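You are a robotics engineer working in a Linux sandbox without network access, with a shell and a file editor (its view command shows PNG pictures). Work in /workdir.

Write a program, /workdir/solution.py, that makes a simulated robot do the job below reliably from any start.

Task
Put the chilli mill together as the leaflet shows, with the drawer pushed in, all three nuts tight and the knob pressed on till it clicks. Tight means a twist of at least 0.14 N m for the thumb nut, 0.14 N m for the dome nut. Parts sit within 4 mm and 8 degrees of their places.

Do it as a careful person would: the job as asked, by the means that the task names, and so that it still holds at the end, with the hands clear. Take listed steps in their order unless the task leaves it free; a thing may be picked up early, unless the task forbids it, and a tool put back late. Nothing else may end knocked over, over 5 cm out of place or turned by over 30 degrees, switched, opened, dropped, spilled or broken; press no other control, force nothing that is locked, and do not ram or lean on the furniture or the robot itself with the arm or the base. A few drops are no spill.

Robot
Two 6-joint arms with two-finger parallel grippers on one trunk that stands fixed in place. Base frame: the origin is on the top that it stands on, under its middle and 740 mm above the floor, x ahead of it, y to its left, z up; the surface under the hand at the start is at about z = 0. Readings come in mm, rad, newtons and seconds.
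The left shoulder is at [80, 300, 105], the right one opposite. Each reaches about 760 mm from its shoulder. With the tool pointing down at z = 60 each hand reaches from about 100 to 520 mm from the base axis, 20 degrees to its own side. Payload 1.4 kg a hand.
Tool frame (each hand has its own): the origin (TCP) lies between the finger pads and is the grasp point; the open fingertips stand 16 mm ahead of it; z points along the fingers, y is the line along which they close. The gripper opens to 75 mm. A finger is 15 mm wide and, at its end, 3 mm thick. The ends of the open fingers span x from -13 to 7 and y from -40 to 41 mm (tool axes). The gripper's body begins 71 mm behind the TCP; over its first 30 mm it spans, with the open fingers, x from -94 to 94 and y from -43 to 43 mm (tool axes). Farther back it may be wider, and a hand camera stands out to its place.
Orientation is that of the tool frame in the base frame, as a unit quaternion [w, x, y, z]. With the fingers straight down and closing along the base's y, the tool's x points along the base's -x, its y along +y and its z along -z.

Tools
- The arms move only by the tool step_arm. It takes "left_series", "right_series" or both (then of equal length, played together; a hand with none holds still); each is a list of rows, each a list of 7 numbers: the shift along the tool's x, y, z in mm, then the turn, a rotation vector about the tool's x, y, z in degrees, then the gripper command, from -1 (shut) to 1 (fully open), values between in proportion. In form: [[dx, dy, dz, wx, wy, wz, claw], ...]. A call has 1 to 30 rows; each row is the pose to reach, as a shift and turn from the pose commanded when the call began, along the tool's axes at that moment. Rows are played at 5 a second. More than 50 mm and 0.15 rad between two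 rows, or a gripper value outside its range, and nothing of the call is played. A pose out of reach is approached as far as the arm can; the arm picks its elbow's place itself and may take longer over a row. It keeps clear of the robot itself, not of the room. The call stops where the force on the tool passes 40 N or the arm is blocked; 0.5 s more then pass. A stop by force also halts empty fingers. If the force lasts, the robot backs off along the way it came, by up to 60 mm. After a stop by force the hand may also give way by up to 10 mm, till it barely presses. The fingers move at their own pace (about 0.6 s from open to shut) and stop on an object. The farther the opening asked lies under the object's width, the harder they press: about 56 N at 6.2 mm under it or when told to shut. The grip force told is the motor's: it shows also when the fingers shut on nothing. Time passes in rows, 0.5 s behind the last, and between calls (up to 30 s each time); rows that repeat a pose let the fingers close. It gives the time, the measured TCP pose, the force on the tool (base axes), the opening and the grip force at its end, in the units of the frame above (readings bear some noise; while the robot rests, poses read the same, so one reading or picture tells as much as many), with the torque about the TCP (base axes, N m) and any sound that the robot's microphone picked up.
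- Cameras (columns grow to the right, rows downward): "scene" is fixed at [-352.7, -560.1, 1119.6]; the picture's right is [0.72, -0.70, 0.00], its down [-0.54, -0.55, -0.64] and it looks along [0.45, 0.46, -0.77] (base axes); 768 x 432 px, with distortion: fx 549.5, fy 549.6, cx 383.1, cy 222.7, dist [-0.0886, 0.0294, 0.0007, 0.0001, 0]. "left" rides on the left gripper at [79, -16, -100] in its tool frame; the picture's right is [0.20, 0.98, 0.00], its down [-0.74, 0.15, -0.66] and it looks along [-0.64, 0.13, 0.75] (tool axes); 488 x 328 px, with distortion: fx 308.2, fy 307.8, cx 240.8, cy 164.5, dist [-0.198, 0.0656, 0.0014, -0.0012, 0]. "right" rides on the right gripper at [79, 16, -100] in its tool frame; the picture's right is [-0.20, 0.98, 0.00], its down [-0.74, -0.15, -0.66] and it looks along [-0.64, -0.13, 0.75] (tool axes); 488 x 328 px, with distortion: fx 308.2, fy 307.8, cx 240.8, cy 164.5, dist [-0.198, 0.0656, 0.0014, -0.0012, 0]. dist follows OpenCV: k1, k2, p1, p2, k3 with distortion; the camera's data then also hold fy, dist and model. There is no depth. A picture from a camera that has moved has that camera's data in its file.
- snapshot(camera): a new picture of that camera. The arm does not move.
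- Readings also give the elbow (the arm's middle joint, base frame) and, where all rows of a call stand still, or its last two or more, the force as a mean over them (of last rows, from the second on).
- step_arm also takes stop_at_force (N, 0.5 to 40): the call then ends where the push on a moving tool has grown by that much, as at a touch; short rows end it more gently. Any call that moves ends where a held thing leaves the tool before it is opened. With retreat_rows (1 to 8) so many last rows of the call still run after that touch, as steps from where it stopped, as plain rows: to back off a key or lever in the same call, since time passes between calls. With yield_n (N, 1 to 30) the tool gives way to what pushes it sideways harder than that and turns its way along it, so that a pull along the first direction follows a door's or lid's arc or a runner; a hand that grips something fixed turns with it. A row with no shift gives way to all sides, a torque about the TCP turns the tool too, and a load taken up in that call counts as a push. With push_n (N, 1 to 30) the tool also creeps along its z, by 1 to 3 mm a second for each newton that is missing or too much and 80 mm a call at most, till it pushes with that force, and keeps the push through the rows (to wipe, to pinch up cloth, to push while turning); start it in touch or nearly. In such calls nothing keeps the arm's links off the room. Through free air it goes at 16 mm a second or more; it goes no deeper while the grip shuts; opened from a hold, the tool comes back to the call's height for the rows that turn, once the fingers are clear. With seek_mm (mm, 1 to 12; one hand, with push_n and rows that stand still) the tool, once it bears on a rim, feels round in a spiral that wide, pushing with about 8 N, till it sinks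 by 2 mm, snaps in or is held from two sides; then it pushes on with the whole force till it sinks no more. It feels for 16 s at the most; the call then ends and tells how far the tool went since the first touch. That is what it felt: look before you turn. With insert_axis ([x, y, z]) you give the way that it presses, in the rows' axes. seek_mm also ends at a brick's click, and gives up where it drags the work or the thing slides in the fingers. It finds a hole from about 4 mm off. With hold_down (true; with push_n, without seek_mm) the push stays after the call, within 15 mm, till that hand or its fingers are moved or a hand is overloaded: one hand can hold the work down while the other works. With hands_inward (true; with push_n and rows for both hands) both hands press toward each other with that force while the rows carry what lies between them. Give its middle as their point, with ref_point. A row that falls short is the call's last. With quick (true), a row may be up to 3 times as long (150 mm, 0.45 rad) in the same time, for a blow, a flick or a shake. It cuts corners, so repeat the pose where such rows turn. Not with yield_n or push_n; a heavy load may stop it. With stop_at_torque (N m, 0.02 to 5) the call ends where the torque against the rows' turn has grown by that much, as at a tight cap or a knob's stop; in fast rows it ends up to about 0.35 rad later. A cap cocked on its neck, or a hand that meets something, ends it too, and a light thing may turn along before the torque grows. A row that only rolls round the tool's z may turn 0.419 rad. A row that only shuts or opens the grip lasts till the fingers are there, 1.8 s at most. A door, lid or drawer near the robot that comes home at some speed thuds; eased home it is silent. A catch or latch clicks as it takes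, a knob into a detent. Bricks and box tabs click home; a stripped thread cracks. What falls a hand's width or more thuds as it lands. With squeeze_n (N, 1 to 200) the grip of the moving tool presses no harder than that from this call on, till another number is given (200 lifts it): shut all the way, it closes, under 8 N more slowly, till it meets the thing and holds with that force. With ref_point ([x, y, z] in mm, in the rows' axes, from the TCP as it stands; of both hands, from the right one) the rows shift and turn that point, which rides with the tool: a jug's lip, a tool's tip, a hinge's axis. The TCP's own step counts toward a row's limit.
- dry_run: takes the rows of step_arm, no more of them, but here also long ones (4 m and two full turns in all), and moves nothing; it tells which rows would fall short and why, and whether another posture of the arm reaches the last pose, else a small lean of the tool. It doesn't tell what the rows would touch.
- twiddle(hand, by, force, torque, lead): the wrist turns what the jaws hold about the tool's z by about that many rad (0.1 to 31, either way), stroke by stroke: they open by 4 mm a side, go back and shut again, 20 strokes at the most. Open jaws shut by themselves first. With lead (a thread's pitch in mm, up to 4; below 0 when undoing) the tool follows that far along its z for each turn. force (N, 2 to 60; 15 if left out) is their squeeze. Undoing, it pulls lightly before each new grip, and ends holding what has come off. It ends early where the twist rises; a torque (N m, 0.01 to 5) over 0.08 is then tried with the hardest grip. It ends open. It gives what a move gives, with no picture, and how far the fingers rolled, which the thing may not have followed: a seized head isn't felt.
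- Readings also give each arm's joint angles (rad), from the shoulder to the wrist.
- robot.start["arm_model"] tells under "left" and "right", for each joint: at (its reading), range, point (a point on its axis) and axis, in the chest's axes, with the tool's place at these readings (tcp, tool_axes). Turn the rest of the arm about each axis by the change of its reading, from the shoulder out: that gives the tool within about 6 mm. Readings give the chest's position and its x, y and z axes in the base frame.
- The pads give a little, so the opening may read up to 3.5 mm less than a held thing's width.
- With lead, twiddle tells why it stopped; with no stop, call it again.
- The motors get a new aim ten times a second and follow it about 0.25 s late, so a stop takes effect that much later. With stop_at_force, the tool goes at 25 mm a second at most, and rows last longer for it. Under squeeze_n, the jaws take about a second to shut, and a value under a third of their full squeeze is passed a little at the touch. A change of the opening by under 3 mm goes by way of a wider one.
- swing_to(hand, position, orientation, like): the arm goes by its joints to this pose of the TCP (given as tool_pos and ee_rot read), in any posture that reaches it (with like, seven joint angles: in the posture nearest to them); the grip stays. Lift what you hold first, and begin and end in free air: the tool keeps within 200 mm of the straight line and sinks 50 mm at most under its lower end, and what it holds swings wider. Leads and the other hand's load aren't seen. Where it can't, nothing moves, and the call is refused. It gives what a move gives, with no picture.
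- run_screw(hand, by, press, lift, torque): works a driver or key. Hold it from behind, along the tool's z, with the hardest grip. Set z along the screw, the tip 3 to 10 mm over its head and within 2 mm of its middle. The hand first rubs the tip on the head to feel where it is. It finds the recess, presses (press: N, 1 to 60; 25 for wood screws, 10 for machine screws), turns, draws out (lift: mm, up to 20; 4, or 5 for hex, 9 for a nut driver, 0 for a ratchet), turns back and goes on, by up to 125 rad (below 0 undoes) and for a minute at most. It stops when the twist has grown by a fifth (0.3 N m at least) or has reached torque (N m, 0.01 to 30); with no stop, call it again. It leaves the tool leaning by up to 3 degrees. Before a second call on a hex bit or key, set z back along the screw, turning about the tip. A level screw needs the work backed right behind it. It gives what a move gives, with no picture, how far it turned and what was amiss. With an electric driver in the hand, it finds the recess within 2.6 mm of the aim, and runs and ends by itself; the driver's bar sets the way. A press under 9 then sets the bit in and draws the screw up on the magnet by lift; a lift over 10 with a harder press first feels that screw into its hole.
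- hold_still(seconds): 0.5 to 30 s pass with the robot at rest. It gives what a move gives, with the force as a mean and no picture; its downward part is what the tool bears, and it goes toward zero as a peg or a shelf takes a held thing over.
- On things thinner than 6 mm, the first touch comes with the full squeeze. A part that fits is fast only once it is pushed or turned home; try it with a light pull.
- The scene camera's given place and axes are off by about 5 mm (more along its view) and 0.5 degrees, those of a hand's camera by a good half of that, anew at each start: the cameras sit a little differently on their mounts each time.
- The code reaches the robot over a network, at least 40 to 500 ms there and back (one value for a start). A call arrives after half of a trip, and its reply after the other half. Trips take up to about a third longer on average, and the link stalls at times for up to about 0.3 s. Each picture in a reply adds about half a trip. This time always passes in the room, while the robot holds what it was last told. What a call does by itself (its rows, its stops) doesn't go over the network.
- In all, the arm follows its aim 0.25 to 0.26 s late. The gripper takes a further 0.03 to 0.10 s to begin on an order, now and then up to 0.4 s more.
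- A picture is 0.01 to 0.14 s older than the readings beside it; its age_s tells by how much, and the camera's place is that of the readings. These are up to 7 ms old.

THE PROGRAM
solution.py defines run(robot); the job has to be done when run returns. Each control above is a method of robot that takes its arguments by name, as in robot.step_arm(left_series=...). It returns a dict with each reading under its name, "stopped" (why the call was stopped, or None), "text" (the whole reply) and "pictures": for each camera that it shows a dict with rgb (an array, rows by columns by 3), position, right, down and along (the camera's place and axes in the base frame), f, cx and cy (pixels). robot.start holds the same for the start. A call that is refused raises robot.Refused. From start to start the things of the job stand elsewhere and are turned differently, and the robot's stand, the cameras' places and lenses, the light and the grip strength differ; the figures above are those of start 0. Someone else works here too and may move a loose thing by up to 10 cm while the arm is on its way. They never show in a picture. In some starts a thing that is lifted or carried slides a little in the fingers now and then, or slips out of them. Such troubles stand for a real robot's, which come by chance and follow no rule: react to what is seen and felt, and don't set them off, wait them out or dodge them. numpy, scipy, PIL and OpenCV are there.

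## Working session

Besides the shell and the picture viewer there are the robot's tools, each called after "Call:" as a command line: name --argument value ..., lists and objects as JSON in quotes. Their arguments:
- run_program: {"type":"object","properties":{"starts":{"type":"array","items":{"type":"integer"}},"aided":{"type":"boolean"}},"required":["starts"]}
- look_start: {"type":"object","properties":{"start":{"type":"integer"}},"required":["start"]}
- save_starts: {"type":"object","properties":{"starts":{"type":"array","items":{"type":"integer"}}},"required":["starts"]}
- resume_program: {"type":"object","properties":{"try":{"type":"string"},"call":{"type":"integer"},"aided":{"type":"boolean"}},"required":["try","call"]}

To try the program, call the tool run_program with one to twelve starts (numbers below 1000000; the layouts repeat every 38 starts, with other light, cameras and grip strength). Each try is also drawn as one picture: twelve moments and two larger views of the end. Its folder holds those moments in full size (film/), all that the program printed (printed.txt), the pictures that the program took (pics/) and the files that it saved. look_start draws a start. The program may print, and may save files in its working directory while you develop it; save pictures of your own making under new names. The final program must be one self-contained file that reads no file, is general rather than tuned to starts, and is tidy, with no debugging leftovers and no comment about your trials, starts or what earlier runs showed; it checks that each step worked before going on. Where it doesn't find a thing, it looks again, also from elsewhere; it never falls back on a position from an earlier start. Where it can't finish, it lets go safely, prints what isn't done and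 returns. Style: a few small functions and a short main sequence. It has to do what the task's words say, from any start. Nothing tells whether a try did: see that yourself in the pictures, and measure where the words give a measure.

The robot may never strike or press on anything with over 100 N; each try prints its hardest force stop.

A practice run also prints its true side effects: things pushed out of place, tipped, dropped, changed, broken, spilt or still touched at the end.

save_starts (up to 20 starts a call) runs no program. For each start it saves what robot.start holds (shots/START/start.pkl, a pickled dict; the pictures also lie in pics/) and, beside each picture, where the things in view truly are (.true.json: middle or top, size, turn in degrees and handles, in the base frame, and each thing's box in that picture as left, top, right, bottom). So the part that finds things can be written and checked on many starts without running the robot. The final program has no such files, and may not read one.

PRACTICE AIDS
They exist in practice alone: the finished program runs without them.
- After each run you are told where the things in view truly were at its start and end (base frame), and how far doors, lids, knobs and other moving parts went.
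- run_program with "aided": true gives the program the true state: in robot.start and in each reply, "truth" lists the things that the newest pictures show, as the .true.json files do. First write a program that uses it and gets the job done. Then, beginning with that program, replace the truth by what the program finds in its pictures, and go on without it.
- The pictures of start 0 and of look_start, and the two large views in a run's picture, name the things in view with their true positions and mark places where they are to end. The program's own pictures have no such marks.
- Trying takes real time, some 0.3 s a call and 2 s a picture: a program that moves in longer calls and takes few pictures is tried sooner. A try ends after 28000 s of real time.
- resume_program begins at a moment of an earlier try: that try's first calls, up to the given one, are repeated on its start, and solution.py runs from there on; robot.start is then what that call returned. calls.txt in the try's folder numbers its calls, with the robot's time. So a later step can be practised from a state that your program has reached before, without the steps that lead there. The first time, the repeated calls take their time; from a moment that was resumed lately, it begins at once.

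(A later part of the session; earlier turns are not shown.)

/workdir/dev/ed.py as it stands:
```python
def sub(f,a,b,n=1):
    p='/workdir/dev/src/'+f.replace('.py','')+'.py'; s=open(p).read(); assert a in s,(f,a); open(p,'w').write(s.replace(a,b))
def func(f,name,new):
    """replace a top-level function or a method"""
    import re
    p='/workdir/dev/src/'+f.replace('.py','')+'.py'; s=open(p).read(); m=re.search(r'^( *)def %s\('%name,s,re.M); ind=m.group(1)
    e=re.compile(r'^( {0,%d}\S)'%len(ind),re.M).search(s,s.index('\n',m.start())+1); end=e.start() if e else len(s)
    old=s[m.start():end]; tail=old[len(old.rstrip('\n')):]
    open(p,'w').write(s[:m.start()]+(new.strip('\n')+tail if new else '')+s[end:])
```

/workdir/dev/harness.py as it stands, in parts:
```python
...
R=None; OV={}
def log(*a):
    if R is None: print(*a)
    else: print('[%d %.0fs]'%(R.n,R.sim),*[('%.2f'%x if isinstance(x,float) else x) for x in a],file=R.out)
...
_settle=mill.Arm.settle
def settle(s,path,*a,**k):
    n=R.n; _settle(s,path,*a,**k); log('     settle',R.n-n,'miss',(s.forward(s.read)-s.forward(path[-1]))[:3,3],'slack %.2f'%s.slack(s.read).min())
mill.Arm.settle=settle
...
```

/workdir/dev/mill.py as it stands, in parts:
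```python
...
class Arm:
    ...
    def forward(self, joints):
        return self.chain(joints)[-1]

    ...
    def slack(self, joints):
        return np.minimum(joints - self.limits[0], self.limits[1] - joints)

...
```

```bash
cd /workdir/dev; python - <<'E'
from ed import sub
s=open('harness.py').read()
s=s.replace("n=R.n; _settle(s,path,*a,**k); log('     settle',R.n-n,'miss',(s.forward(s.read)-s.forward(path[-1]))[:3,3],'slack %.2f'%s.slack(s.read).min())","n=R.n; r=_settle(s,path,*a,**k); log('     settle',R.n-n,'miss',(s.forward(s.read)-s.forward(path[-1]))[:3,3],'slack %.2f'%s.slack(s.read).min(),'STICK' if r else ''); return r")
open('harness.py','w').write(s)
E
tail -5 harness.py; cat src/10_geometry.py src/20_shapes.py src/30_vision.py
```

```text
_settle=mill.Arm.settle
def settle(s,path,*a,**k):
    n=R.n; r=_settle(s,path,*a,**k); log('     settle',R.n-n,'miss',(s.forward(s.read)-s.forward(path[-1]))[:3,3],'slack %.2f'%s.slack(s.read).min(),'STICK' if r else ''); return r
mill.Arm.settle=settle
START=int(os.getcwd().split('start')[-1].split('_')[0]) if 'runs/' in os.getcwd() else None
"""Puts the chilli mill together as its leaflet shows.

Lengths are in mm and poses are 4 x 4 matrices. A twist is a shift followed by a rotation vector
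in degrees, like a row of step_arm. Things are located by fitting their edges to the pictures.
"""
import re
from contextlib import suppress
from dataclasses import dataclass, field
from functools import cache, cached_property
from itertools import product

import cv2
import numpy as np
from numpy.linalg import inv, norm
from scipy.ndimage import maximum_filter, minimum_filter
from scipy.spatial.transform import Rotation


class Trouble(Exception):
    """A step did not work."""


# ---------------------------------------------------------------- geometry

def unit(v):
    return v / np.maximum(norm(v, axis=-1, keepdims=True), 1e-9)


def frame(axes, origin):
    pose = np.zeros(np.shape(axes)[:-2] + (4, 4))
    pose[..., :3, :3], pose[..., :3, 3], pose[..., 3, 3] = axes, origin, 1
    return pose


def twist(x):
    x = np.asarray(x, float)
    axes = Rotation.from_rotvec(x.reshape(-1, 6)[:, 3:], degrees=True).as_matrix()
    return frame(axes.reshape(x.shape[:-1] + (3, 3)), x[..., :3])


def untwist(pose):
    turn = Rotation.from_matrix(pose[..., :3, :3].reshape(-1, 3, 3)).as_rotvec(degrees=True)
    return np.concatenate([pose[..., :3, 3], turn.reshape(pose.shape[:-2] + (3,))], -1)


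def move(x=0, y=0, z=0, roll=0, pitch=0, yaw=0):
    """The pose of a twist; arrays give an array of poses."""
    return twist(np.stack(np.broadcast_arrays(x, y, z, roll, pitch, yaw), -1))


def apply(pose, points):
    return points @ np.swapaxes(pose[..., :3, :3], -1, -2) + pose[..., None, :3, 3]


def spread(*sigmas):
    return np.diag(np.square(sigmas, dtype=float))


def lean(pose):
    """Degrees between a pose's z and the vertical."""
    return np.degrees(np.arccos(np.clip(pose[..., 2, 2], -1, 1)))


def heading(pose):
    return np.degrees(np.arctan2(pose[..., 1, 0] - pose[..., 0, 1], pose[..., 0, 0] + pose[..., 1, 1]))


def wrap(angle, period=360):
    return (angle + period / 2) % period - period / 2


# ---------------------------------------------------------------- shapes

def lathe(*profile, at=(0, 0, 0), sides=32):
    """A solid of revolution from (radius, height) pairs; six sides give a hexagon by its flats."""
    angle = np.arange(sides) * 2 * np.pi / sides
    grow = 1 / np.cos(np.pi / sides) ** (1 if sides == 6 else 0.6)
    ring = grow * np.c_[np.cos(angle), np.sin(angle), 0 * angle]
    return np.array([r * ring + (0, 0, z) for r, z in profile]) + at


def tube(inner, outer, z0, z1, **options):
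    return lathe((inner, z0), (outer, z0), (outer, z1), (inner, z1), (inner, z0), **options)


def loft(*rectangles):
    """A solid through rectangles given as (x0, x1, y0, y1, z)."""
    return np.array([[(x0, y0, z), (x1, y0, z), (x1, y1, z), (x0, y1, z)]
                     for x0, x1, y0, y1, z in rectangles], float)


def box(x0, x1, y0, y1, z0, z1):
    middle = ((x0 + x1) / 2,) * 2 + ((y0 + y1) / 2,) * 2
    return loft((*middle, z0), (x0, x1, y0, y1, z0), (x0, x1, y0, y1, z1), (*middle, z1))


def mouth(radius, z, **options):
    """The rim of a hole in a flat top."""
    return lathe((radius + 1, z + 0.02), (radius, z + 0.02), (radius, z - 0.5), **options)


def along_x(solid):
    return solid[..., [2, 0, 1]]


def hidden(points, faces):
    """Which points lie behind one of the faces, seen from the origin."""
    normal = np.cross(faces[:, 2] - faces[:, 0], faces[:, 3] - faces[:, 1])
    depth = (normal * faces[:, 0]).sum(1)
    front = depth < -1e-6
    faces, normal, depth = faces[front], normal[front], depth[front]
    ray = unit(points)
    behind = (points - 0.7 * ray) @ normal.T < depth
    for k in range(4):
        behind &= ray @ np.cross(faces[:, k], faces[:, k - 1]).T >= -1e-9
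    return behind.any(1)


class Shape:
    """Solids as faces that hide, edge pieces that show and rounded blocks to keep clear of."""

    def __init__(self, *solids, step=1.5):
        faces, edges = [], []
        for rings in solids:
            onward = np.roll(rings, -1, 1)
            quads = np.stack([rings[:-1], onward[:-1], onward[1:], rings[1:]], 2)
            normal = unit(np.cross(quads[:, :, 2] - quads[:, :, 0], quads[:, :, 3] - quads[:, :, 1]))
            faces.append(quads.reshape(-1, 4, 3))
            edges.append(np.stack([rings[:-1], rings[1:], normal, np.roll(normal, 1, 1)], 2).reshape(-1, 4, 3))
            n = len(normal) - (not np.allclose(rings[0], rings[-1]))
            edges.append(np.stack([rings[1:], onward[1:], normal, np.roll(normal, -1, 0)], 2)[:n].reshape(-1, 4, 3))
        self.faces = np.concatenate(faces)
        start, end, left, right = np.concatenate(edges).transpose(1, 0, 2)
        bend = (left * right).sum(1)
        count = np.ceil(norm(end - start, axis=1) / step - 1e-3).astype(int) * (bend < 0.9999)
        edge = np.repeat(np.arange(len(count)), count)
        self.pieces = (end - start)[edge] / count[edge, None]
        rank = np.arange(len(edge)) - (np.cumsum(count) - count)[edge]
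        self.points = start[edge] + (rank[:, None] + 0.5) * self.pieces
        self.normals, self.sharp = np.stack([left[edge], right[edge]]), bend[edge] < 0.8
        low, high = (np.array([end(s, axis=(0, 1)) for s in solids]) for end in (np.min, np.max))
        round_ = np.array([s.shape[1] > 4 and np.ptp(s[0, :, 2]) == np.ptp(s[1, :, 2]) == 0 for s in solids])
        self.blocks = (low + high) / 2, (high - low) / 2, round_ * (high - low)[:, 1] / 2
        self.middle = (low.min(0) + high.max(0)) / 2
        self.radius = norm(self.points - self.middle, axis=1).max()

    def outline(self, eye):
        """Indices of the edge pieces that show from eye."""
        facing = (self.normals * unit(eye - self.points)).sum(2)
        rim = (facing[0] > 0) != (facing[1] > 0)
        index = np.flatnonzero(rim | self.sharp & (facing > 0.05).all(0))
        return index[~hidden(self.points[index] - eye, self.faces - eye)]

    def distance(self, points):
        """Signed distance of points from the blocks."""
        nearest = np.inf
        for middle, half, corner in zip(*self.blocks):
            x, y, z = (abs(points[..., k] - middle[k]) - half[k] for k in range(3))
            flat = corner_distance(x + corner, y + corner) - corner
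            nearest = np.minimum(nearest, corner_distance(flat, z))
        return nearest


def corner_distance(a, b):
    return np.sqrt(np.maximum(a, 0) ** 2 + np.maximum(b, 0) ** 2) + np.minimum(np.maximum(a, b), 0)


def case_shape():
    plate = loft((-54, 54, -79, 79, 72.15), (-55.4, 55.4, -80.9, 80.9, 72.15), (-55.4, 55.4, -80.9, 80.9, 79.8),
                 (-18.9, 18.9, -18.9, 18.9, 79.8), (-18.9, 18.9, -18.9, 18.9, 72.15), (0, 0, 0, 0, 72.15))
    body = along_x(loft((-29.5, 29.5, 21.3, 60.6, 35), (-29.5, 29.5, 21.3, 60.6, -54.8),
                        (-79.5, 79.5, 21.29, 72.14, -54.8), (-79.5, 79.5, 21.29, 72.14, 54.8), (0, 0, 50, 50, 54.8)))
    plinth = loft(*[(d - 76.1, 65.2 - d, d - 91, 91 - d, z) for d, z in
                    [(9, 0), (3, 0), (0.9, 0.9), (0, 3), (0, 4.5), (0.9, 6.3), (3, 7), (20, 7)]])
    studs = [lathe((3.9, 79.81), (2.7, 79.81), (2.7, 96.7), (1.9, 98), (0, 98), at=(0, y, 0), sides=16) for y in (66, -66)]
    return Shape(plate, body, box(-73.2, 54.8, -79.5, 79.5, 7, 21.3), plinth, *studs, mouth(14.8, 72.15), step=3)


def drawer_solids():
    tray = loft((0, 0, 0, 0, 0), (-25.2, 65, -27.9, 27.9, 0), (-25.2, 65, -27.9, 27.9, 35.4),
                (-25.19, 61.5, -24.3, 24.3, 35.4), (-25.19, 61.5, -24.3, 24.3, 3.8), (0, 0, 0, 0, 3.8))
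    pull = along_x(lathe((0, -54), (7, -54), (8.9, -51.9), (8.9, -42.9), (4.8, -42.9), (4.8, -32.4), sides=20))
    return tray, box(-32.4, -25.2, -32.7, 32.7, 0, 41.4), pull + (0, 0, 22.9)


def finger_shape(side):
    return Shape(loft(*[(x0, x1, *sorted((side * y0, side * y1)), z) for x0, x1, y0, y1, z in [
        (0, 0, 9, 9, -62), (-71.9, 6.6, 3.7, 27.7, -62), (-28.7, 6.7, 0.57, 7.2, -13),
        (-5.2, 6.5, -0.3, 2.6, 13.6), (0, 0, 1, 1, 13.6)]]))


CASE = case_shape()
BOARD = Shape(loft(*[(-159.4, 159.4, -379.5, 379.5, z) for z in (1, 8.6)], (0, 0, 0, 0, 8.6)), step=8)
BOARD_TOP, CASE_TOP = 10, 79.8
BOARD_UNDER_CASE = move(19.5, 0, -BOARD_TOP)
FINGERS = {side: finger_shape(side) for side in (1, -1)}
PALM = Shape(box(-94, 12, -50, 50, -82, -58), step=50)
HAND = Shape(box(-94, 12, -65, 65, -105, -58), box(-72, 7, -50, 50, -58, -13), box(-29, 7, -42, 42, -13, 14),
             box(-90, 0, -45, 45, -260, -105), box(0, 108, -40, 40, -135, -82), step=50)
LINK = Shape(box(-40, 300, -45, 45, -45, 45), step=50)
WRIST = Shape(box(35, 110, -35, 35, 0, 110), step=50)
ARM_FOOT = Shape(box(-38, 38, -102, 102, 0, 22), box(-45, 45, -45, 45, 0, 75), lathe((0, 0), (50, 0), (50, 140), (0, 140)), step=50)
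MAST_FOOT = Shape(lathe((0, 0), (52, 0), (52, 35), (0, 35)), lathe((0, 35), (36, 35), (36, 120), (0, 120)), step=50)
MAST = Shape(lathe((0, 0), (34, 0), (34, 600), (0, 600)), step=50)
DRAWER_LANE = Shape(box(-200, -50, -48, 48, 12, 60), step=50)
UNSEEN = Shape(box(-160, 160, -380, 380, 0, 140), step=50)
CLUTTER = Shape(lathe((0, 0), (22, 0), (22, 34), (0, 34), sides=8), step=50)
LEAFLET_ROOM = Shape(box(0, 120, -310, 310, 0, 290), step=50)
DISH = Shape(loft((-61, 61, -98.5, 98.5, 0), (-62.5, 62.5, -100, 100, 12), (-58, 58, -95.5, 95.5, 12.1),
                  (-56, 56, -93.5, 93.5, 3), (0, 0, 0, 0, 3)), step=6)
DISH_FOOD = Shape(box(-44, 44, -84, 84, 0, 34), step=50)
LEAFLET_BY_BOARD, DISH_BY_BOARD = move(186, pitch=22), move(-65, -510)


STEEL, IRON, BRASS, RED = (0.02, -0.02, -0.45), (0, 0.05, -1.35), (0.23, -0.98, -0.45), (0.98, -0.04, -1.45)
OAK, WALNUT = (0.27, -0.39, -0.85), (0.3, -0.24, -0.88)


@dataclass(frozen=True, eq=False)
class Kind:
    """A kind of part. Its frame is upright as fitted, with z through the place where it is gripped."""
    name: str
    shape: Shape
    tint: tuple             # as View.tints gives it
    symmetry: int           # yaws that look alike
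    width: float            # between the fingers
    heights: tuple          # of the finger pads
    tipping: float          # the lean from which it still falls back upright
    grip_step: int = 10     # degrees between the directions it can be gripped from
    reversible: bool = False


DRAWER = Kind('drawer', Shape(*drawer_solids(), step=2.5), OAK, 1, 56, (22, 28), 50, 180)
PULL = Kind('drawer pull', Shape(*(s + (66, 0, 0) for s in drawer_solids())), BRASS, 1, 0, (21,), 0)
SPINDLE = Kind('spindle', Shape(
    lathe((0, 0), (13.7, 0), (13.7, 6.8), (6.2, 22.4), (0, 22.4)), lathe((5.9, 22.4), (5.9, 99.1), (5.3, 99.6), (0, 99.6)),
    lathe((3.9, 99.6), (3.9, 109.4), (0, 109.4), sides=6),
    lathe((2.9, 109.4), (2.9, 120.4), (2, 121.9), (0, 121.9), sides=16)), STEEL, 6, 12, (54, 64), 10)
RING = Kind('burr ring', Shape(box(-17.8, 17.8, -17.8, 17.8, 0, 17.3), mouth(14.7, 17.3), mouth(14.7, 0) * (1, -1, -1)),
            STEEL, 4, 36, (14, 16), 55, 90, reversible=True)
HOPPER = Kind('hopper', Shape(
    lathe((0, 0), (29.3, 0), (29.3, 58.1), (26.8, 58.1), (25.6, 25), (0, 25)), box(-8.8, 8.8, -61, 61, 0, 4.69),
    *[tube(3.4, 11, 0, 4.7, at=(0, y, 0), sides=20) for y in (66, -66)], step=2), RED, 2, 58.5, (42, 48), 40)
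NUT = Kind('thumb nut', Shape(lathe((3.2, 0), (8.2, 0), (8.2, 5.1)), tube(3.2, 12.35, 5.1, 15)), BRASS, 36, 24.7, (10, 12, 6), 38)
LID = Kind('lid', Shape(tube(6.5, 25, 0, 5.5), tube(6.5, 29.6, 5.5, 8.1), tube(6.5, 11.85, 8.1, 20.9)), IRON, 36, 23.7, (17, 19), 70)
SPACER = Kind('spacer ring', Shape(tube(7.3, 16.8, 0, 11)), BRASS, 36, 33.6, (7.5, 9), 65, reversible=True)
CRANK = Kind('crank', Shape(
    lathe((0, 0), (10.8, 0), (10.8, 11.7), (0, 11.7)), mouth(4.25, 11.7, sides=6), box(-6.75, 6.75, -85.7, -5, 0.3, 5.4),
    lathe((4.9, 5.41), (3.9, 5.41), (3.9, 25.1), (2.9, 25.9), (0, 25.9), at=(0, -78.1, 0), sides=16)), STEEL, 1, 21.6, (8, 9.5), 45)
DOME = Kind('dome nut', Shape(lathe((3.2, 4), (3.2, 0), (12.4, 0), (12.4, 13.3), (9.9, 17.1), (4.95, 20), (0, 20.2))), STEEL, 36, 24.8, (8, 10), 50)
KNOB = Kind('knob', Shape(lathe((4.2, 4), (4.2, 0), (9.8, 0), (11.5, 11.4), (14.1, 21.5), (13.9, 28.7), (10.5, 34.1), (0, 35.1))),
            WALNUT, 36, 28, (23, 26), 20)
CRANK_PIN = Kind('crank pin', Shape(lathe((0, 5), (3.9, 5), (3.9, 26), (0, 26))), STEEL, 36, 7.8, (17, 19), 0)
PARTS = (DRAWER, SPINDLE, RING, HOPPER, NUT, NUT, LID, SPACER, CRANK, DOME, KNOB)


@dataclass(eq=False)
class Thing:
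    shape: Shape
    pose: np.ndarray
    kind: Kind = None
    failed: list = field(default_factory=list)      # (carry, penalty, degrees it extends to) that did not work
    vetted: bool = False                            # its pose agrees with pictures from two sides

    @property
    def middle(self):
        return apply(self.pose, self.shape.middle)[0]

    def distance(self, points):
        return self.shape.distance((points - self.pose[:3, 3]) @ self.pose[:3, :3])


# ---------------------------------------------------------------- seeing

class View:
    """A picture and the pose of its camera."""

    def __init__(self, picture):
        self.rgb = np.asarray(picture['rgb'], np.float32)
        self.smooth = cv2.GaussianBlur(self.rgb, (0, 0), 0.6)
        self.size = np.array(self.rgb.shape[1::-1])
        self.focus = np.array([picture['f'], picture.get('fy', picture['f'])])
        self.centre = np.array([picture['cx'], picture['cy']])
        self.distortion = np.array(picture.get('dist', np.zeros(5)), float)
        axes = np.c_[picture['right'], picture['down'], picture['along']]
        self.pose = frame(Rotation.from_matrix(axes).as_matrix(), picture['position'])
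        self.cover, self.near = [], []      # the camera's own hand, and the rest of the robot
        self.white = None

    def project(self, points):
        """Pixels of points in the camera's frame."""
        x, y = (points[..., k] / np.maximum(points[..., 2], 1) for k in (0, 1))
        r = np.minimum(x * x + y * y, 2)
        k1, k2, p1, p2, k3 = self.distortion
        gain = 1 + r * (k1 + r * (k2 + r * k3))
        return self.centre + self.focus * np.stack([x * gain + 2 * p1 * x * y + p2 * (r + 2 * x * x),
                                                    y * gain + 2 * p2 * x * y + p1 * (r + 2 * y * y)], -1)

    def pixels(self, points):
        return self.project(apply(inv(self.pose), points))

    def inside(self, pixels, margin=3):
        return ((pixels > margin) & (pixels < self.size - 1 - margin)).all(-1)

    def sample(self, image, pixels):
        return cv2.remap(image, np.float32(pixels), None, cv2.INTER_CUBIC, borderMode=cv2.BORDER_REPLICATE)

    @cached_property
    def gradients(self):
        image = 2 * np.sqrt(self.smooth + 15)
        gx, gy = cv2.Sobel(image, -1, 1, 0, scale=1 / 8), cv2.Sobel(image, -1, 0, 1, scale=1 / 8)
        return (gx * gx).sum(2), (gy * gy).sum(2), (gx * gy).sum(2)

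    @cached_property
    def grain(self):
        """The direction of the edges as (cos, sin) of twice their normal's angle; zero where there is none."""
        xx, yy, xy = self.gradients
        floor = cv2.GaussianBlur(xx + yy, (0, 0), 2) * 0.3 + 0.25 + 4 * np.median(xx + yy)
        return np.dstack([xx - yy, 2 * xy]) / (xx + yy + floor)[..., None]

    def tints(self, points):
        """Redness, blueness and brightness, against the white of the board, of the pixels that show points."""
        colours = self.sample(self.smooth, self.pixels(points)[None])[0]
        red, green, blue = np.log((colours.clip(0) + 8) / (self.white + 8)).T
        return np.c_[red - green, blue - green, green]

    def support(self, pixels, normals):
        """How well the picture has edges across these normals, from -1 to 1."""
        grain = self.sample(self.grain, pixels)
        return grain[..., 0] * (normals[:, 0] ** 2 - normals[:, 1] ** 2) + grain[..., 1] * 2 * normals.prod(1)

    def nearest_edges(self, pixels, normals, sigma):
        """Offset along each normal of the likeliest edge, and its strength from 0 to 1."""
        offset = np.arange(-np.ceil(2.5 * sigma) - 1.5, np.ceil(2.5 * sigma) + 1.6, 0.5)
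        line = pixels[:, None] + offset[:, None] * normals[:, None]
        sideways = normals[:, None, ::-1] * (1, -1)
        colour = sum(self.sample(self.smooth, line + k * sideways) for k in (-1, 0, 1)) / 3
        grey = colour[:, 1:-1].mean(2).clip(0) + 5
        slope = norm(colour[:, 2:] - colour[:, :-2], axis=2) * grey ** 0.6      # undoes the camera's gamma
        before, peak, after = slope[:, :-2], slope[:, 1:-1], slope[:, 2:]
        place = offset[2:-2] + np.clip((before - after) / np.minimum(before - 2 * peak + after, -1e-6), -1, 1) / 4
        strength = peak / (grey[:, 1:-1] + 5) ** 1.1 * (peak >= before) * (peak > after)
        best = np.arange(len(pixels)), np.argmax(np.minimum(strength, 3) * np.exp(-0.3 * (place / sigma) ** 2), 1)
        return place[best], np.minimum(strength[best] / 1.5, 1) ** 2

    def unhidden(self, points, things):
        """Which points are in the picture and not behind any of the things."""
        eye = self.pose[:3, 3]
        local = apply(inv(self.pose), points)
        seen = self.inside(self.project(local)) & (local[:, 2] > 20)
        rays = unit(points - eye)
        for thing in things:
            towards = thing.middle - eye
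            near = seen & (norm(np.cross(rays, towards), axis=1) < thing.shape.radius)
            if near.any():
                seen[near] = ~hidden(points[near] - eye, apply(thing.pose, thing.shape.faces) - eye)
        return seen

    def edges(self, things, others=()):
        """The edge pieces of things that show, as an array of (middle, extent)."""
        found = []
        for thing in things:
            index = thing.shape.outline((inv(thing.pose) @ self.pose)[:3, 3])
            points = apply(thing.pose, thing.shape.points[index])
            seen = self.unhidden(points, [t for t in (*things, *others, *self.cover, *self.near) if t is not thing])
            found.append(np.stack([points, thing.shape.pieces[index] @ thing.pose[:3, :3].T], 1)[seen])
        return np.concatenate(found)


@dataclass
class Fit:
    """How far edges had to move about their pivot to meet the picture."""
    twist: np.ndarray
    spread: np.ndarray
    support: float = 0      # mean over the edges
    length: float = 0       # of the edges, in pixels
    weakest: float = 0      # the support of the edges that run in the worst direction
    share: float = 1        # of the thing that shows

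    @property
    def evidence(self):
        return (self.support - 0.3) * self.length ** 0.7


def fit_edges(view, edges, pivot, prior, guesses=2, start=None):
    """Move edges by a twist about pivot, with covariance prior, till they lie on those of the picture."""
    if len(edges) < 8:
        return Fit(np.zeros(6), prior)
    camera = inv(view.pose) @ pivot
    ends = apply(inv(pivot), np.stack([edges[:, 0], edges[:, 0] + 0.1 * edges[:, 1]]))

    def place(x):
        pixels, ahead = view.project(apply(camera @ twist(x), ends))
        nudged = view.project(apply(camera @ twist(x + 0.01 * np.eye(6)), ends[0]))
        lengths = 10 * norm(ahead - pixels, axis=1)
        return pixels, unit(ahead - pixels)[:, ::-1] * (1, -1), lengths, (nudged - pixels).transpose(1, 2, 0) / 0.01

    def refine(x, sigma):
        for sigma in (*np.geomspace(sigma, 0.8, 3 + int(sigma)), 0.6, 0.6):
            pixels, normals, lengths, slopes = place(x)
            offset, strength = view.nearest_edges(pixels, normals, sigma)
            across = np.einsum('nk,nkj->nj', normals, slopes)
            weight = strength * np.minimum(lengths, 8) / 8 / (sigma ** 2 + offset ** 2) * view.inside(pixels)
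            information = across.T * weight @ across + inv(prior)
            x = x + np.linalg.solve(information, across.T @ (weight * offset) - np.linalg.solve(prior, x))
        pixels, normals, lengths, _ = place(x)
        support = view.support(pixels[None], normals)[0] * lengths
        by_direction = np.linalg.solve(normals.T * lengths @ normals + np.eye(2), normals.T * support @ normals)
        return Fit(x, inv(information), support.sum() / lengths.sum(), lengths.sum(), np.linalg.eigvals(by_direction).real.min())

    if start is not None:
        return refine(start, 1.5)
    pixels, normals, lengths, slopes = place(np.zeros(6))
    mean = np.average(slopes, 0, lengths)
    roam = mean @ prior @ mean.T + 0.25 * np.eye(2)
    gain = prior @ mean.T @ inv(roam)
    # What no shift in the picture accounts for; its chief mode is tried both ways if it is large.
    rest = np.linalg.cholesky(prior - gain @ mean @ prior)
    powers, modes = np.linalg.eigh(np.einsum('nki,nkj,n->ij', slopes @ rest, slopes @ rest, lengths / lengths.sum()))
    sigma, fits = np.clip(np.sqrt(powers.sum()), 1.2, 6), []
    for x in np.outer((0, 1.3, -1.3)[:3 if powers[-1] > 20 and guesses > 1 else 1], rest @ modes[:, -1]):
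        fits += [refine(x + gain @ s, sigma) for s in best_shifts(view, *place(x)[:3], roam, sigma, guesses)]
    return max(fits, key=lambda f: f.support - 0.004 * f.twist @ np.linalg.solve(prior, f.twist))


def best_shifts(view, pixels, normals, lengths, roam, blur, count):
    """The shifts in the picture, of covariance roam, that bring the most edge pieces onto edges."""
    reach = int(min(3 * np.sqrt(roam.diagonal().max()) + 1, 90))
    pixels = pixels.clip(0, view.size - 1)
    low = np.floor(pixels.min(0)).astype(int)
    column, row = (np.round(pixels).astype(int) - low).T
    pattern = np.zeros((row.max() + 1, column.max() + 1, 2), np.float32)
    np.add.at(pattern, (row, column),
              np.c_[normals[:, 0] ** 2 - normals[:, 1] ** 2, 2 * normals.prod(1)] * lengths[:, None] / lengths.sum())
    padded = cv2.copyMakeBorder(view.grain, *[reach] * 4, cv2.BORDER_CONSTANT)
    window = padded[low[1]:low[1] + len(pattern) + 2 * reach, low[0]:low[0] + pattern.shape[1] + 2 * reach]
    score = cv2.GaussianBlur(cv2.matchTemplate(window, pattern, cv2.TM_CCORR), (0, 0), blur / 2)
    shifts = np.dstack(np.meshgrid(*[np.arange(-reach, reach + 1)] * 2))
    score = np.float32(score * np.exp(-0.03 * np.einsum('abi,ij,abj->ab', shifts, inv(roam), shifts)))
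    peaks = score >= cv2.dilate(score, np.ones((5, 5)))
    return shifts[peaks][np.argsort(-score[peaks])[:count]]


def fit_thing(view, thing, prior, others=(), pivot=None, guesses=2):
    """The pose near thing.pose that fits the picture best, and that fit."""
    pivot = move(*thing.middle) if pivot is None else pivot
    others = [t for t in others if t is not thing]
    fit = fit_edges(view, view.edges([thing], others), pivot, prior, guesses)
    change = pivot @ twist(fit.twist) @ inv(pivot)
    edges = view.edges([Thing(thing.shape, change @ thing.pose)], others)
    edges = np.stack([apply(inv(change), edges[:, 0]), edges[:, 1] @ change[:3, :3]], 1)
    fit = fit_edges(view, edges, pivot, prior, start=fit.twist)
    return pivot @ twist(fit.twist) @ inv(pivot) @ thing.pose, fit
```

```bash
cd /workdir/dev; cat src/40_arm.py
```

```text
# ---------------------------------------------------------------- arms

PAD = 9                     # the middle of the finger pads lies this far ahead of the TCP
OPEN = 75
AXES = (2, 1, 1, 1, 0, 2)   # of the joints: swivel, shoulder, elbow, wrist pitch, wrist yaw, roll
STIFFNESS = np.array([80, 80, 80, 10, 10, 10])     # of the joints, N m per rad
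# How far a joint sags, and how far friction keeps it behind its aim: in rad, without and per unit of leverage.
SAG = np.array([(0, -3.3, -22, -4.5, 0, 0), (0, 7.9, 22.4, 26.3, 0, 0)]) / 1000
DRAG = np.array([(5, 1.2, 5.6, 7.5, 17, 14), (0, 16.2, 12, 50, 0, 0)]) / 1000
# Errors of the readings: joint offsets, sag of the pitch joints, place of the base, and a rest that varies with posture.
ERRORS = spread(*[0.025] * 6, *[0.015] * 3, 11, 11, 3, *[0.004] * 6)

# Rods that the robot keeps apart, as (frame, start, end, radius): foot, shoulder, upper arm, forearm, wrist, hand.
RODS = [(7, (16, 84, 38), (16, -84, 38), 26), (0, (6, 0, 91), (14, 0, 103), 55), (1, (27, 0, -11), (226, 0, 22), 38),
        (2, (-36, 0, -21), (250, 0, -22), 53), (3, (0, 0, -33), (74, 0, 74), 31), (6, (-44, 0, -168), (-44, 0, -166), 35),
        *((6, (1, 37 * side, 15), (x, 57 * side, -63), 3) for side in (1, -1) for x in (3, -98)),
        (6, (-41, 63, -65), (-41, -63, -65), 1)]
MAST_RODS = np.array([(-6, 0, 6), (10, 0, 69)]), np.array([(2, 0, 13), (-203, 0, 531)]), np.array([61, 20])


def rod_gap(some, others):
    """The least gap between two sets of rods, each given as (starts, extents, radii)."""
    u, v, w = some[1][..., None, :], others[1][..., None, :, :], some[0][..., None, :] - others[0][..., None, :, :]
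    uu, uv, vv, uw, vw = (np.einsum('...k,...k', a, b) for a, b in ((u, u), (u, v), (v, v), (u, w), (v, w)))
    s = np.clip((uv * vw - uw * vv) / (uu * vv - uv ** 2 + 1e-6), 0, 1)
    t = np.clip((uv * s + vw) / vv, 0, 1)
    s = np.clip((uv * t - uw) / uu, 0, 1)
    return (norm(w + s[..., None] * u - t[..., None] * v, axis=-1) - some[2][:, None] - others[2]).min((-1, -2))


def spin(axis, angle):
    """Poses turned about one coordinate axis by angles in radians."""
    pose = np.zeros(np.shape(angle) + (4, 4)) + np.eye(4)
    a, b = (axis + 1) % 3, (axis + 2) % 3
    pose[..., a, a] = pose[..., b, b] = np.cos(angle)
    pose[..., b, a], pose[..., a, b] = np.sin(angle), -np.sin(angle)
    return pose


def hand_balls(side, opening):
    """The hand as rows of (x, y, z, radius, room wanted) in the tool's frame."""
    balls = []
    for z, count in ((13.2, 4), (8, 4), (2, 4), (-5, 5), (-13, 5), (-24, 5), (-38, 5), (-54, 4)):
        radius = np.interp(z, (-62, -13, 13.6), (14, 3.6, 1.5))
        back = np.interp(z, (-62, -13, 13.6), (-74, -33, -7))
        balls += [(x, y * (opening / 2 + radius), z, radius, np.interp(z, (-30, 13), (12, 4)))
                  for x in np.linspace(back + radius, 7 - radius, count) for y in (1, -1)]
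    balls += [(x, y * (opening / 2 + 10), z, 9, 11) for x, z in ((-88, -64), (-74, -60)) for y in (1, -1)]
    balls += [(x, y, -86, 20, 14) for x in (-78, -44, -8) for y in (-30, 0, 30)]
    balls += [(-44, 0, z, 38, 15) for z in (-115, -160)]
    y = -16 if side == 'left' else 16
    return np.array(balls + [(85, y, -107, 26, 12), (55, y, -108, 9, 12), (30, y, -116, 9, 12), (5, y, -124, 9, 12)])


def hand_cover(tool, opening):
    """The parts of the hand that show in its camera."""
    return [Thing(shape, tool @ move(y=side * opening / 2)) for side, shape in FINGERS.items()] + [Thing(PALM, tool)]


class Arm:
    """One arm: its kinematics, the errors of its readings as learnt from pictures, and its moves."""

    def __init__(self, robot, side):
        self.robot, self.side, self.twin = robot, side, None
        model, chest = robot.start['arm_model'][side], np.array(robot.start['chest position'])
        joints = [0, 1, 3, 4, 5, 6]
        points, axes = np.array(model['point'])[joints] + chest, np.array(model['axis'])[joints]
        tool = frame(Rotation.from_matrix(np.transpose(model['tool_axes'])).as_matrix(), model['tcp'] + chest)
        wrist = points[4] + axes[4] * ((points[5] - points[4]) @ axes[4])
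        self.base = points[0] * (1, 1, 0)
        self.shoulder = norm((points[1] - self.base)[:2]), points[1, 2]
        self.lengths = norm(np.diff([*points[1:4], wrist], axis=0), axis=1)
        self.offset = (tool[:3, 3] - wrist) @ tool[:3, :3]
        self.links = [move(*self.base), move(self.shoulder[0], 0, self.shoulder[1]), move(self.lengths[0]),
                      move(self.lengths[1]), move(self.lengths[2], pitch=90), move()]
        self.read = self.inverse(tool)
        ranges = np.array(model['range'])[joints]
        middle = (self.read + ranges.mean(1) - np.array(model['at'])[joints]) * (0, 1, 1, 1, 0, 0)
        self.limits = middle - np.ptp(ranges, axis=1) / 2, middle + np.ptp(ranges, axis=1) / 2
        self.limits[0][2] = 0.25                                # the elbow stays bent

        self.stated_mount = inv(tool) @ View(robot.start['pictures'][side]).pose
        self.mount, self.mount_spread = self.stated_mount, spread(2, 2, 3.5, 0.2, 0.2, 0.2)
        self.error, self.error_spread = np.zeros(18), ERRORS
        self.sighted_at, self.white = self.read, np.full(3, 160)
        self.aim, self.adrift = self.read, True                 # adrift: the commanded pose is not known exactly
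        self.trim = np.zeros((2, 6))                            # corrects SAG and DRAG
        self.claw, self.opening = 1.0, robot.start[side + '_width']
        self.refusals = []                                      # (joints, mm that the robot stops short of them)
        self.load, self.grip = None, None                       # the thing held, and its pose in the tool's frame
        self.parked = self.nearest(move(*self.base, yaw=55 * np.sign(self.base[1])) @ move(170, 0, 250, pitch=160))

    def chain(self, joints):
        """The frames of the six joints and of the tool."""
        frames, pose = [], np.eye(4)
        for k, link in enumerate(self.links):
            pose = pose @ link @ spin(AXES[k], joints[..., k])
            frames.append(pose)
        return frames + [pose @ move(*self.offset)]

    def forward(self, joints):
        return self.chain(joints)[-1]

    def inverse(self, tool):
        """Joint angles for tool poses; the elbow is straight for a pose out of reach."""
        x, y, z = np.moveaxis(apply(tool, -self.offset[None])[..., 0, :] - self.base, -1, 0)
        swivel = np.arctan2(y, x)
        local = spin(2, -swivel) @ tool
        pitch = np.arctan2(-local[..., 2, 2], local[..., 0, 2])
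        yaw = np.arcsin(np.clip(-local[..., 1, 2], -1, 1))
        roll = np.arctan2(local[..., 1, 0], local[..., 1, 1])
        upper, fore, hand = self.lengths
        out, down = np.hypot(x, y) - self.shoulder[0] - hand * np.cos(pitch), self.shoulder[1] - z - hand * np.sin(pitch)
        elbow = np.arccos(np.clip((out ** 2 + down ** 2 - upper ** 2 - fore ** 2) / (2 * upper * fore), -1, 1))
        shoulder = np.arctan2(down, out) - np.arctan2(fore * np.sin(elbow), upper + fore * np.cos(elbow))
        return np.stack([swivel, shoulder, elbow, pitch - shoulder - elbow, yaw, roll], -1)

    def leverage(self, joints):
        """A measure of the weight that each joint bears."""
        reach = self.lengths * np.cos(np.cumsum(joints[..., 1:4], -1)) * (1, 1, 2)
        leverage = np.zeros(joints.shape)
        leverage[..., 1:4] = np.cumsum(reach[..., ::-1], -1)[..., ::-1] / 300
        return leverage

    def bias(self, read, error):
        """True joint angles less their readings."""
        return error[..., :6] + error[..., 12:] + error[..., [6, 6, 7, 8, 6, 6]] * self.leverage(read)

    def tool_at(self, read, error=None):
        """Where the tool truly is at these readings."""
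        error = self.error if error is None else error
        tool = self.forward(read + self.bias(read, error))
        tool[..., :3, 3] += error[..., 9:12]
        return tool

    def joints_for(self, tool):
        """The readings at which the tool is truly at these poses."""
        true = self.inverse(move(*-self.error[9:12]) @ tool)
        return true - self.bias(true - self.bias(true, self.error), self.error)

    def nearest(self, tool, point=(0, 0, 0)):
        """Joints for tool poses; where the joint limits ask for it, the tool leans about a point of it."""
        low, high = self.limits[0] + 0.05, self.limits[1] - 0.05
        joints, wanted = self.joints_for(tool), tool @ move(*point)

        def miss(joints):
            return untwist(inv(wanted) @ self.tool_at(joints) @ move(*point)) * (1, 1, 1, 0.3, 0.3, 0.3)

        for _ in range(12 * np.any((joints < low) | (joints > high))):
            joints = np.clip(joints, low, high)
            error = miss(joints)[..., None]
            slopes = (np.stack([miss(joints + step) for step in 1e-4 * np.eye(6)], -2) - error[..., None, :, 0]) / 1e-4
            slopes *= ~np.where((slopes @ error)[..., 0] > 0, joints <= low, joints >= high)[..., None]
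            damping = 30 + 300 * norm(error[..., :3, :], axis=-2, keepdims=True)
            joints = joints - np.linalg.solve(slopes @ np.swapaxes(slopes, -1, -2) + damping * np.eye(6), slopes @ error)[..., 0]
        return np.clip(joints, low, high)

    def slack(self, joints):
        return np.minimum(joints - self.limits[0], self.limits[1] - joints)

    def rods(self, joints):
        frames = self.chain(joints) + [spin(2, 0 * joints[..., 0]) @ move(*self.base)]
        y = -np.sign(self.base[1])
        rods = [*RODS, (6, (87, 16 * y, -110), (82, 27 * y, -112), 12)]
        ends = np.stack([apply(frames[k], np.array([start, end])) for k, start, end, _ in rods], -3)
        return ends[..., 0, :], ends[..., 1, :] - ends[..., 0, :], np.array([rod[3] for rod in rods])

    def self_gap(self, joints, others):
        """About the room that is left before the robot keeps the arm off itself, the mast or the other arm."""
        rods, other = self.rods(joints), self.twin.rods(others)
        trunk, hand, limb = ([rods[0][..., k, :], rods[1][..., k, :], rods[2][k]] for k in (slice(3), slice(5, None), slice(3, None)))
        return np.minimum(rod_gap(hand, trunk), rod_gap(limb, [np.concatenate(both) for both in zip(other, MAST_RODS)]))

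    def refusal_cost(self, joints):
        """What postures cost for being near one that the robot was found to stop short of."""
        return np.max([0 * joints[..., 0], *((15 + 8 * short) * (abs(joints - barred).max(-1) < 0.07) for barred, short in self.refusals)], 0)

    def allows(self, tool):
        """Ask the robot whether it lets the tool come down to a pose, unless its answer is already counted in."""
        above, there = self.nearest(np.array([move(z=120) @ tool, tool]))
        if self.refusal_cost(there):
            return True
        path = np.r_[np.linspace(self.read, above, 5)[1:], np.linspace(above, there, 5)[1:]]
        rows = untwist(inv(self.forward(self.aim)) @ self.forward(path + self.lead(path, self.ways(path))))
        text = self.robot.dry_run(**{self.side + '_series': np.c_[rows, np.zeros(8)].tolist()})['text']
        refusal = re.search(r'short by ([\d.]+) mm.*no clear posture', text)
        if refusal:
            self.refusals.append((there, float(refusal[1])))
        return not refusal

    @property
    def tool(self):
        return self.tool_at(self.read)

    def balls(self, joints, opening):
        """Middles, radii and room wanted of balls that cover the hand and the arm."""
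        frames = self.chain(joints + self.bias(joints, self.error))
        hand = hand_balls(self.side, opening)
        middles = [apply(frames[6], hand[:, :3])]
        middles += [apply(frames[k], np.outer(np.linspace(0.4, 1, 4), (self.lengths[k - 1], 0, 0))) for k in (1, 2)]
        middles += [apply(frames[3], np.array([(74, 0, 40), (74, 0, 75)]))]
        return (np.concatenate(middles, -2) + self.error[9:12],
                np.r_[hand[:, 3], [45] * 8, 37, 37], np.r_[hand[:, 4], [20] * 10])

    def body(self):
        """The arm as things that the other one keeps clear of."""
        frames = self.chain(self.read + self.bias(self.read, self.error))
        return [Thing(shape, move(*self.error[9:12]) @ frames[k]) for shape, k in ((LINK, 1), (LINK, 2), (WRIST, 3), (HAND, 6))]

    def call(self, control, **arguments):
        """Use one of the robot's controls and take in its readings; a stop cancels the aims of both arms."""
        try:
            reply = getattr(self.robot, control)(**arguments)
        except self.robot.Refused as refusal:
            self.adrift = True
            raise Trouble('a move is refused: %s' % refusal)
        axes = Rotation.from_quat(np.roll(reply[self.side + '_ee_rot'], -1)).as_matrix()
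        self.read = self.inverse(frame(axes, reply[self.side + '_tool_pos']))
        self.opening = reply[self.side + '_width']
        if self.load:
            self.load.pose = self.tool @ self.grip
        for arm in (self, self.twin) if reply['stopped'] else ():
            arm.aim, arm.adrift = arm.read, True
        return reply

    def reset_aim(self):
        """Command the pose that the arm has."""
        joints, here = self.read, self.forward(self.read)
        with suppress(Trouble):
            self.call('swing_to', hand=self.side, position=here[:3, 3].tolist(),
                      orientation=np.roll(Rotation.from_matrix(here[:3, :3]).as_quat(), 1).tolist())
            self.aim, self.adrift = joints, False

    def play(self, rows, **options):
        """One call of step_arm with rows of six joints and the claw; give its reply and the rows that are left."""
        aims = np.r_[[self.aim], rows[:30, :6]]
        tools, played = self.forward(aims), len(aims) - 1
        series = np.c_[untwist(inv(tools[0]) @ tools[1:]), rows[:30, 6]]
        reply = self.call('step_arm', **{self.side + '_series': series.tolist()}, **options)
        self.claw = rows[played - 1, 6]
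        if reply['stopped']:
            return reply, rows[:0]
        self.aim = aims[played]
        barred = re.search(r'out of reach.*row (\d+):.*short by ([\d.]+)', reply['text'])
        if barred:
            played, short = int(barred[1]), float(barred[2])
            share = min(short / (norm((tools[played] - tools[played - 1])[:3, 3]) + 1e-6), 1)
            self.aim, self.adrift = aims[played] + share * (aims[played - 1] - aims[played]), True
            if short > 30:
                raise Trouble('a place is out of reach for the %s arm' % self.side)
        return reply, rows[played:]

    def command(self, aims, claws=None, **options):
        """Send joint aims in rows short enough for step_arm, going on past a few that the robot bars."""
        rows = np.c_[np.clip(aims, self.limits[0] + 0.003, self.limits[1] - 0.003),
                     np.broadcast_to(self.claw if claws is None else claws, len(aims))]
        for _ in range(8):
            if self.adrift:
                self.reset_aim()
            legs = np.linspace(np.r_[[self.aim], rows[:-1, :6]], rows[:, :6], 9, axis=1)
            counts = [int(strides(self.forward(leg)).sum() * (0.39 if 'quick' in options else 1.15)) + 1 for leg in legs]
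            reply, rows = self.play(np.concatenate([np.linspace([*leg[0], row[6]], row, count + 1)[1:]
                                                    for leg, row, count in zip(legs, rows, counts)]), **options)
            if not len(rows):
                return reply
        raise Trouble('a way is out of reach for the %s arm' % self.side)

    def lead(self, joints, way):
        """How far the aims must lie beyond joints that move a way, from -1 to 1."""
        leverage = self.leverage(joints)
        return way * (DRAG[0] + DRAG[1] * abs(leverage) + self.trim[1]) - SAG[0] - SAG[1] * leverage + self.trim[0]

    def ways(self, path):
        return np.clip(np.diff(path, axis=0, prepend=self.read[None]) / 0.0015, -1, 1)

    def ahead(self, path):
        """The aims that take the joints along a path in spite of friction, sag and the wrist's lag."""
        lag = np.diff(path, axis=0, append=path[-1:]) * (0, 0, 0, 0.45, 0.45, 0.45)
        return path + self.lead(path, self.ways(path)) + lag

    def follow(self, path, rest=2, **options):
        aims = self.ahead(np.atleast_2d(path))
        return self.command([*aims, *[aims[-1]] * rest], **options)

    def line(self, goal, speed=100):
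        """Joints for rows along a straight line to a tool pose, at about that many mm a second."""
        start = self.tool
        change = untwist(inv(start) @ goal)
        count = int(max(norm(change[:3]), 3 * norm(change[3:])) * 5 / speed) + 1
        return self.nearest(start @ twist(np.outer(np.arange(1, count + 1) / count, change)))

    def through(self, vias):
        """Joints by way of these ones, in steps of under half a row."""
        lengths = strides(self.forward(np.linspace(vias[:-1], vias[1:], 5))).sum(0)
        return np.concatenate([np.linspace(start, end, int(2.4 * length) + 2)[1:]
                               for start, end, length in zip(vias, vias[1:], lengths) if length > 0.05] or [vias[-1:]])

    def settle(self, path, within=1.0, limit=5):
        """Follow a path, then creep up on its end, learning the trim; tell whether the tool has come to stick."""
        trim = self.trim
        for count in range(6):
            way = self.ways(path)[-1]
            reply = self.follow(path, rest=1)
            path, miss = path[-1:], np.clip(path[-1] - self.read, -0.012, 0.012) * (abs(way) == 1)
            self.trim = np.clip(0.97 * self.trim + 0.35 * np.array([miss, miss * way]), -0.012, 0.012)
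            leaning = reply['stopped'] or 'leant on' in reply['text']
            off = np.inf if leaning else norm((self.forward(path[0]) - self.forward(self.read))[:3, 3])
            if off < within:
                return False
            if leaning or count > 1 and off > 10:
                break
        sticking = off > within + 0.7
        if sticking:
            self.trim = trim / 2
        if off > limit:
            raise Trouble('the %s arm does not get to its place' % self.side)
        return sticking

    def strain(self, joints, point, force):
        """How far the aims must lie beyond these joints to exert a force at a point."""
        frames = self.chain(joints)
        torques = [np.cross(point - f[:3, 3], force) @ f[:3, axis] for f, axis in zip(frames, AXES)]
        return np.array(torques) / 1000 / STIFFNESS

    def skid(self, point):
        """How a point of the hand gives way for each mm that it is pushed up."""
        yielded = self.tool_at(self.read + self.strain(self.read, point, (0, 0, 0.1)))
        shift = apply(yielded @ inv(self.tool), point)[0] - point
        return shift / shift[2]

    def set_opening(self, opening, **options):
        claw = np.clip(2 * opening / OPEN - 1, -1, 1)
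        if claw != self.claw or self.adrift or options:
            self.command([self.read + self.lead(self.read, 0)] * 2, claw, **options)

    def holds(self, kind):
        return abs(self.opening + 1 - kind.width) < 5

    def snapshot(self):
        view = View(self.robot.snapshot(camera=self.side)['pictures'][self.side])
        self.read = self.inverse(view.pose @ inv(self.stated_mount))
        self.anchor(view)
        return view

    def anchor(self, view):
        """Place the camera, the fingers and the load where the arm is now believed to be."""
        tool = self.tool
        view.pose = tool @ self.mount
        view.cover = hand_cover(tool, self.opening)
        if self.load:
            self.load.pose = tool @ self.grip

    def sight_fingers(self, view):
        """Learn from the fingers' edges how the camera sits on the hand."""
        edges = view.edges(view.cover[:2])
        edges = edges[apply(inv(self.tool), edges[:, 0])[:, 2] > -50]
        fit = fit_edges(view, edges, view.pose, self.mount_spread)
        if fit.support > 0.3:
            self.mount, self.mount_spread = self.mount @ inv(twist(fit.twist)), fit.spread + spread(*[0.1] * 3, *[0.02] * 3)
            self.anchor(view)
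        return fit

    def sight(self, view, fixed, others):
        """Learn the arm's errors from where fixed things show; doubt what was learnt before if they fit badly."""
        keep = np.exp(-norm(self.read - self.sighted_at) / 0.5)
        fade = np.r_[np.ones(12), [keep] * 6]
        self.error, self.error_spread = self.error * fade, fade[:, None] * self.error_spread * fade
        self.error_spread[12:, 12:] += spread(4, 4, 4, 4, 4, 8) * (1.25 - keep ** 2) / 1e6
        self.sighted_at = self.read
        self.anchor(view)
        error, tool, edges, best = self.error, self.tool, view.edges(fixed, others), Fit(np.zeros(6), None, 0.3)
        slopes = -untwist(inv(tool) @ self.tool_at(self.read, error + 1e-4 * np.eye(18))).T / 1e-4
        for known, handicap in ((self.error_spread, 0), (self.error_spread + ERRORS / 2, 0.1)):
            prior = slopes @ known @ slopes.T
            fit = fit_edges(view, edges, tool, prior)
            if fit.support - handicap > best.support and fit.length > 250 + 4000 * handicap:
                best, gain = fit, known @ slopes.T @ inv(prior)
                self.error, self.error_spread = error + gain @ fit.twist, known - gain @ (prior - fit.spread) @ gain.T
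            if best.support > 0.47 or fit.length < 650:
                break
        self.anchor(view)
        return best


def strides(tools):
    """The steps between tool poses as shares of the longest row that step_arm takes."""
    steps = untwist(inv(tools[:-1]) @ tools[1:])
    return np.maximum(norm(steps[..., :3], axis=-1) / 50, norm(steps[..., 3:], axis=-1) / 8.5)
```

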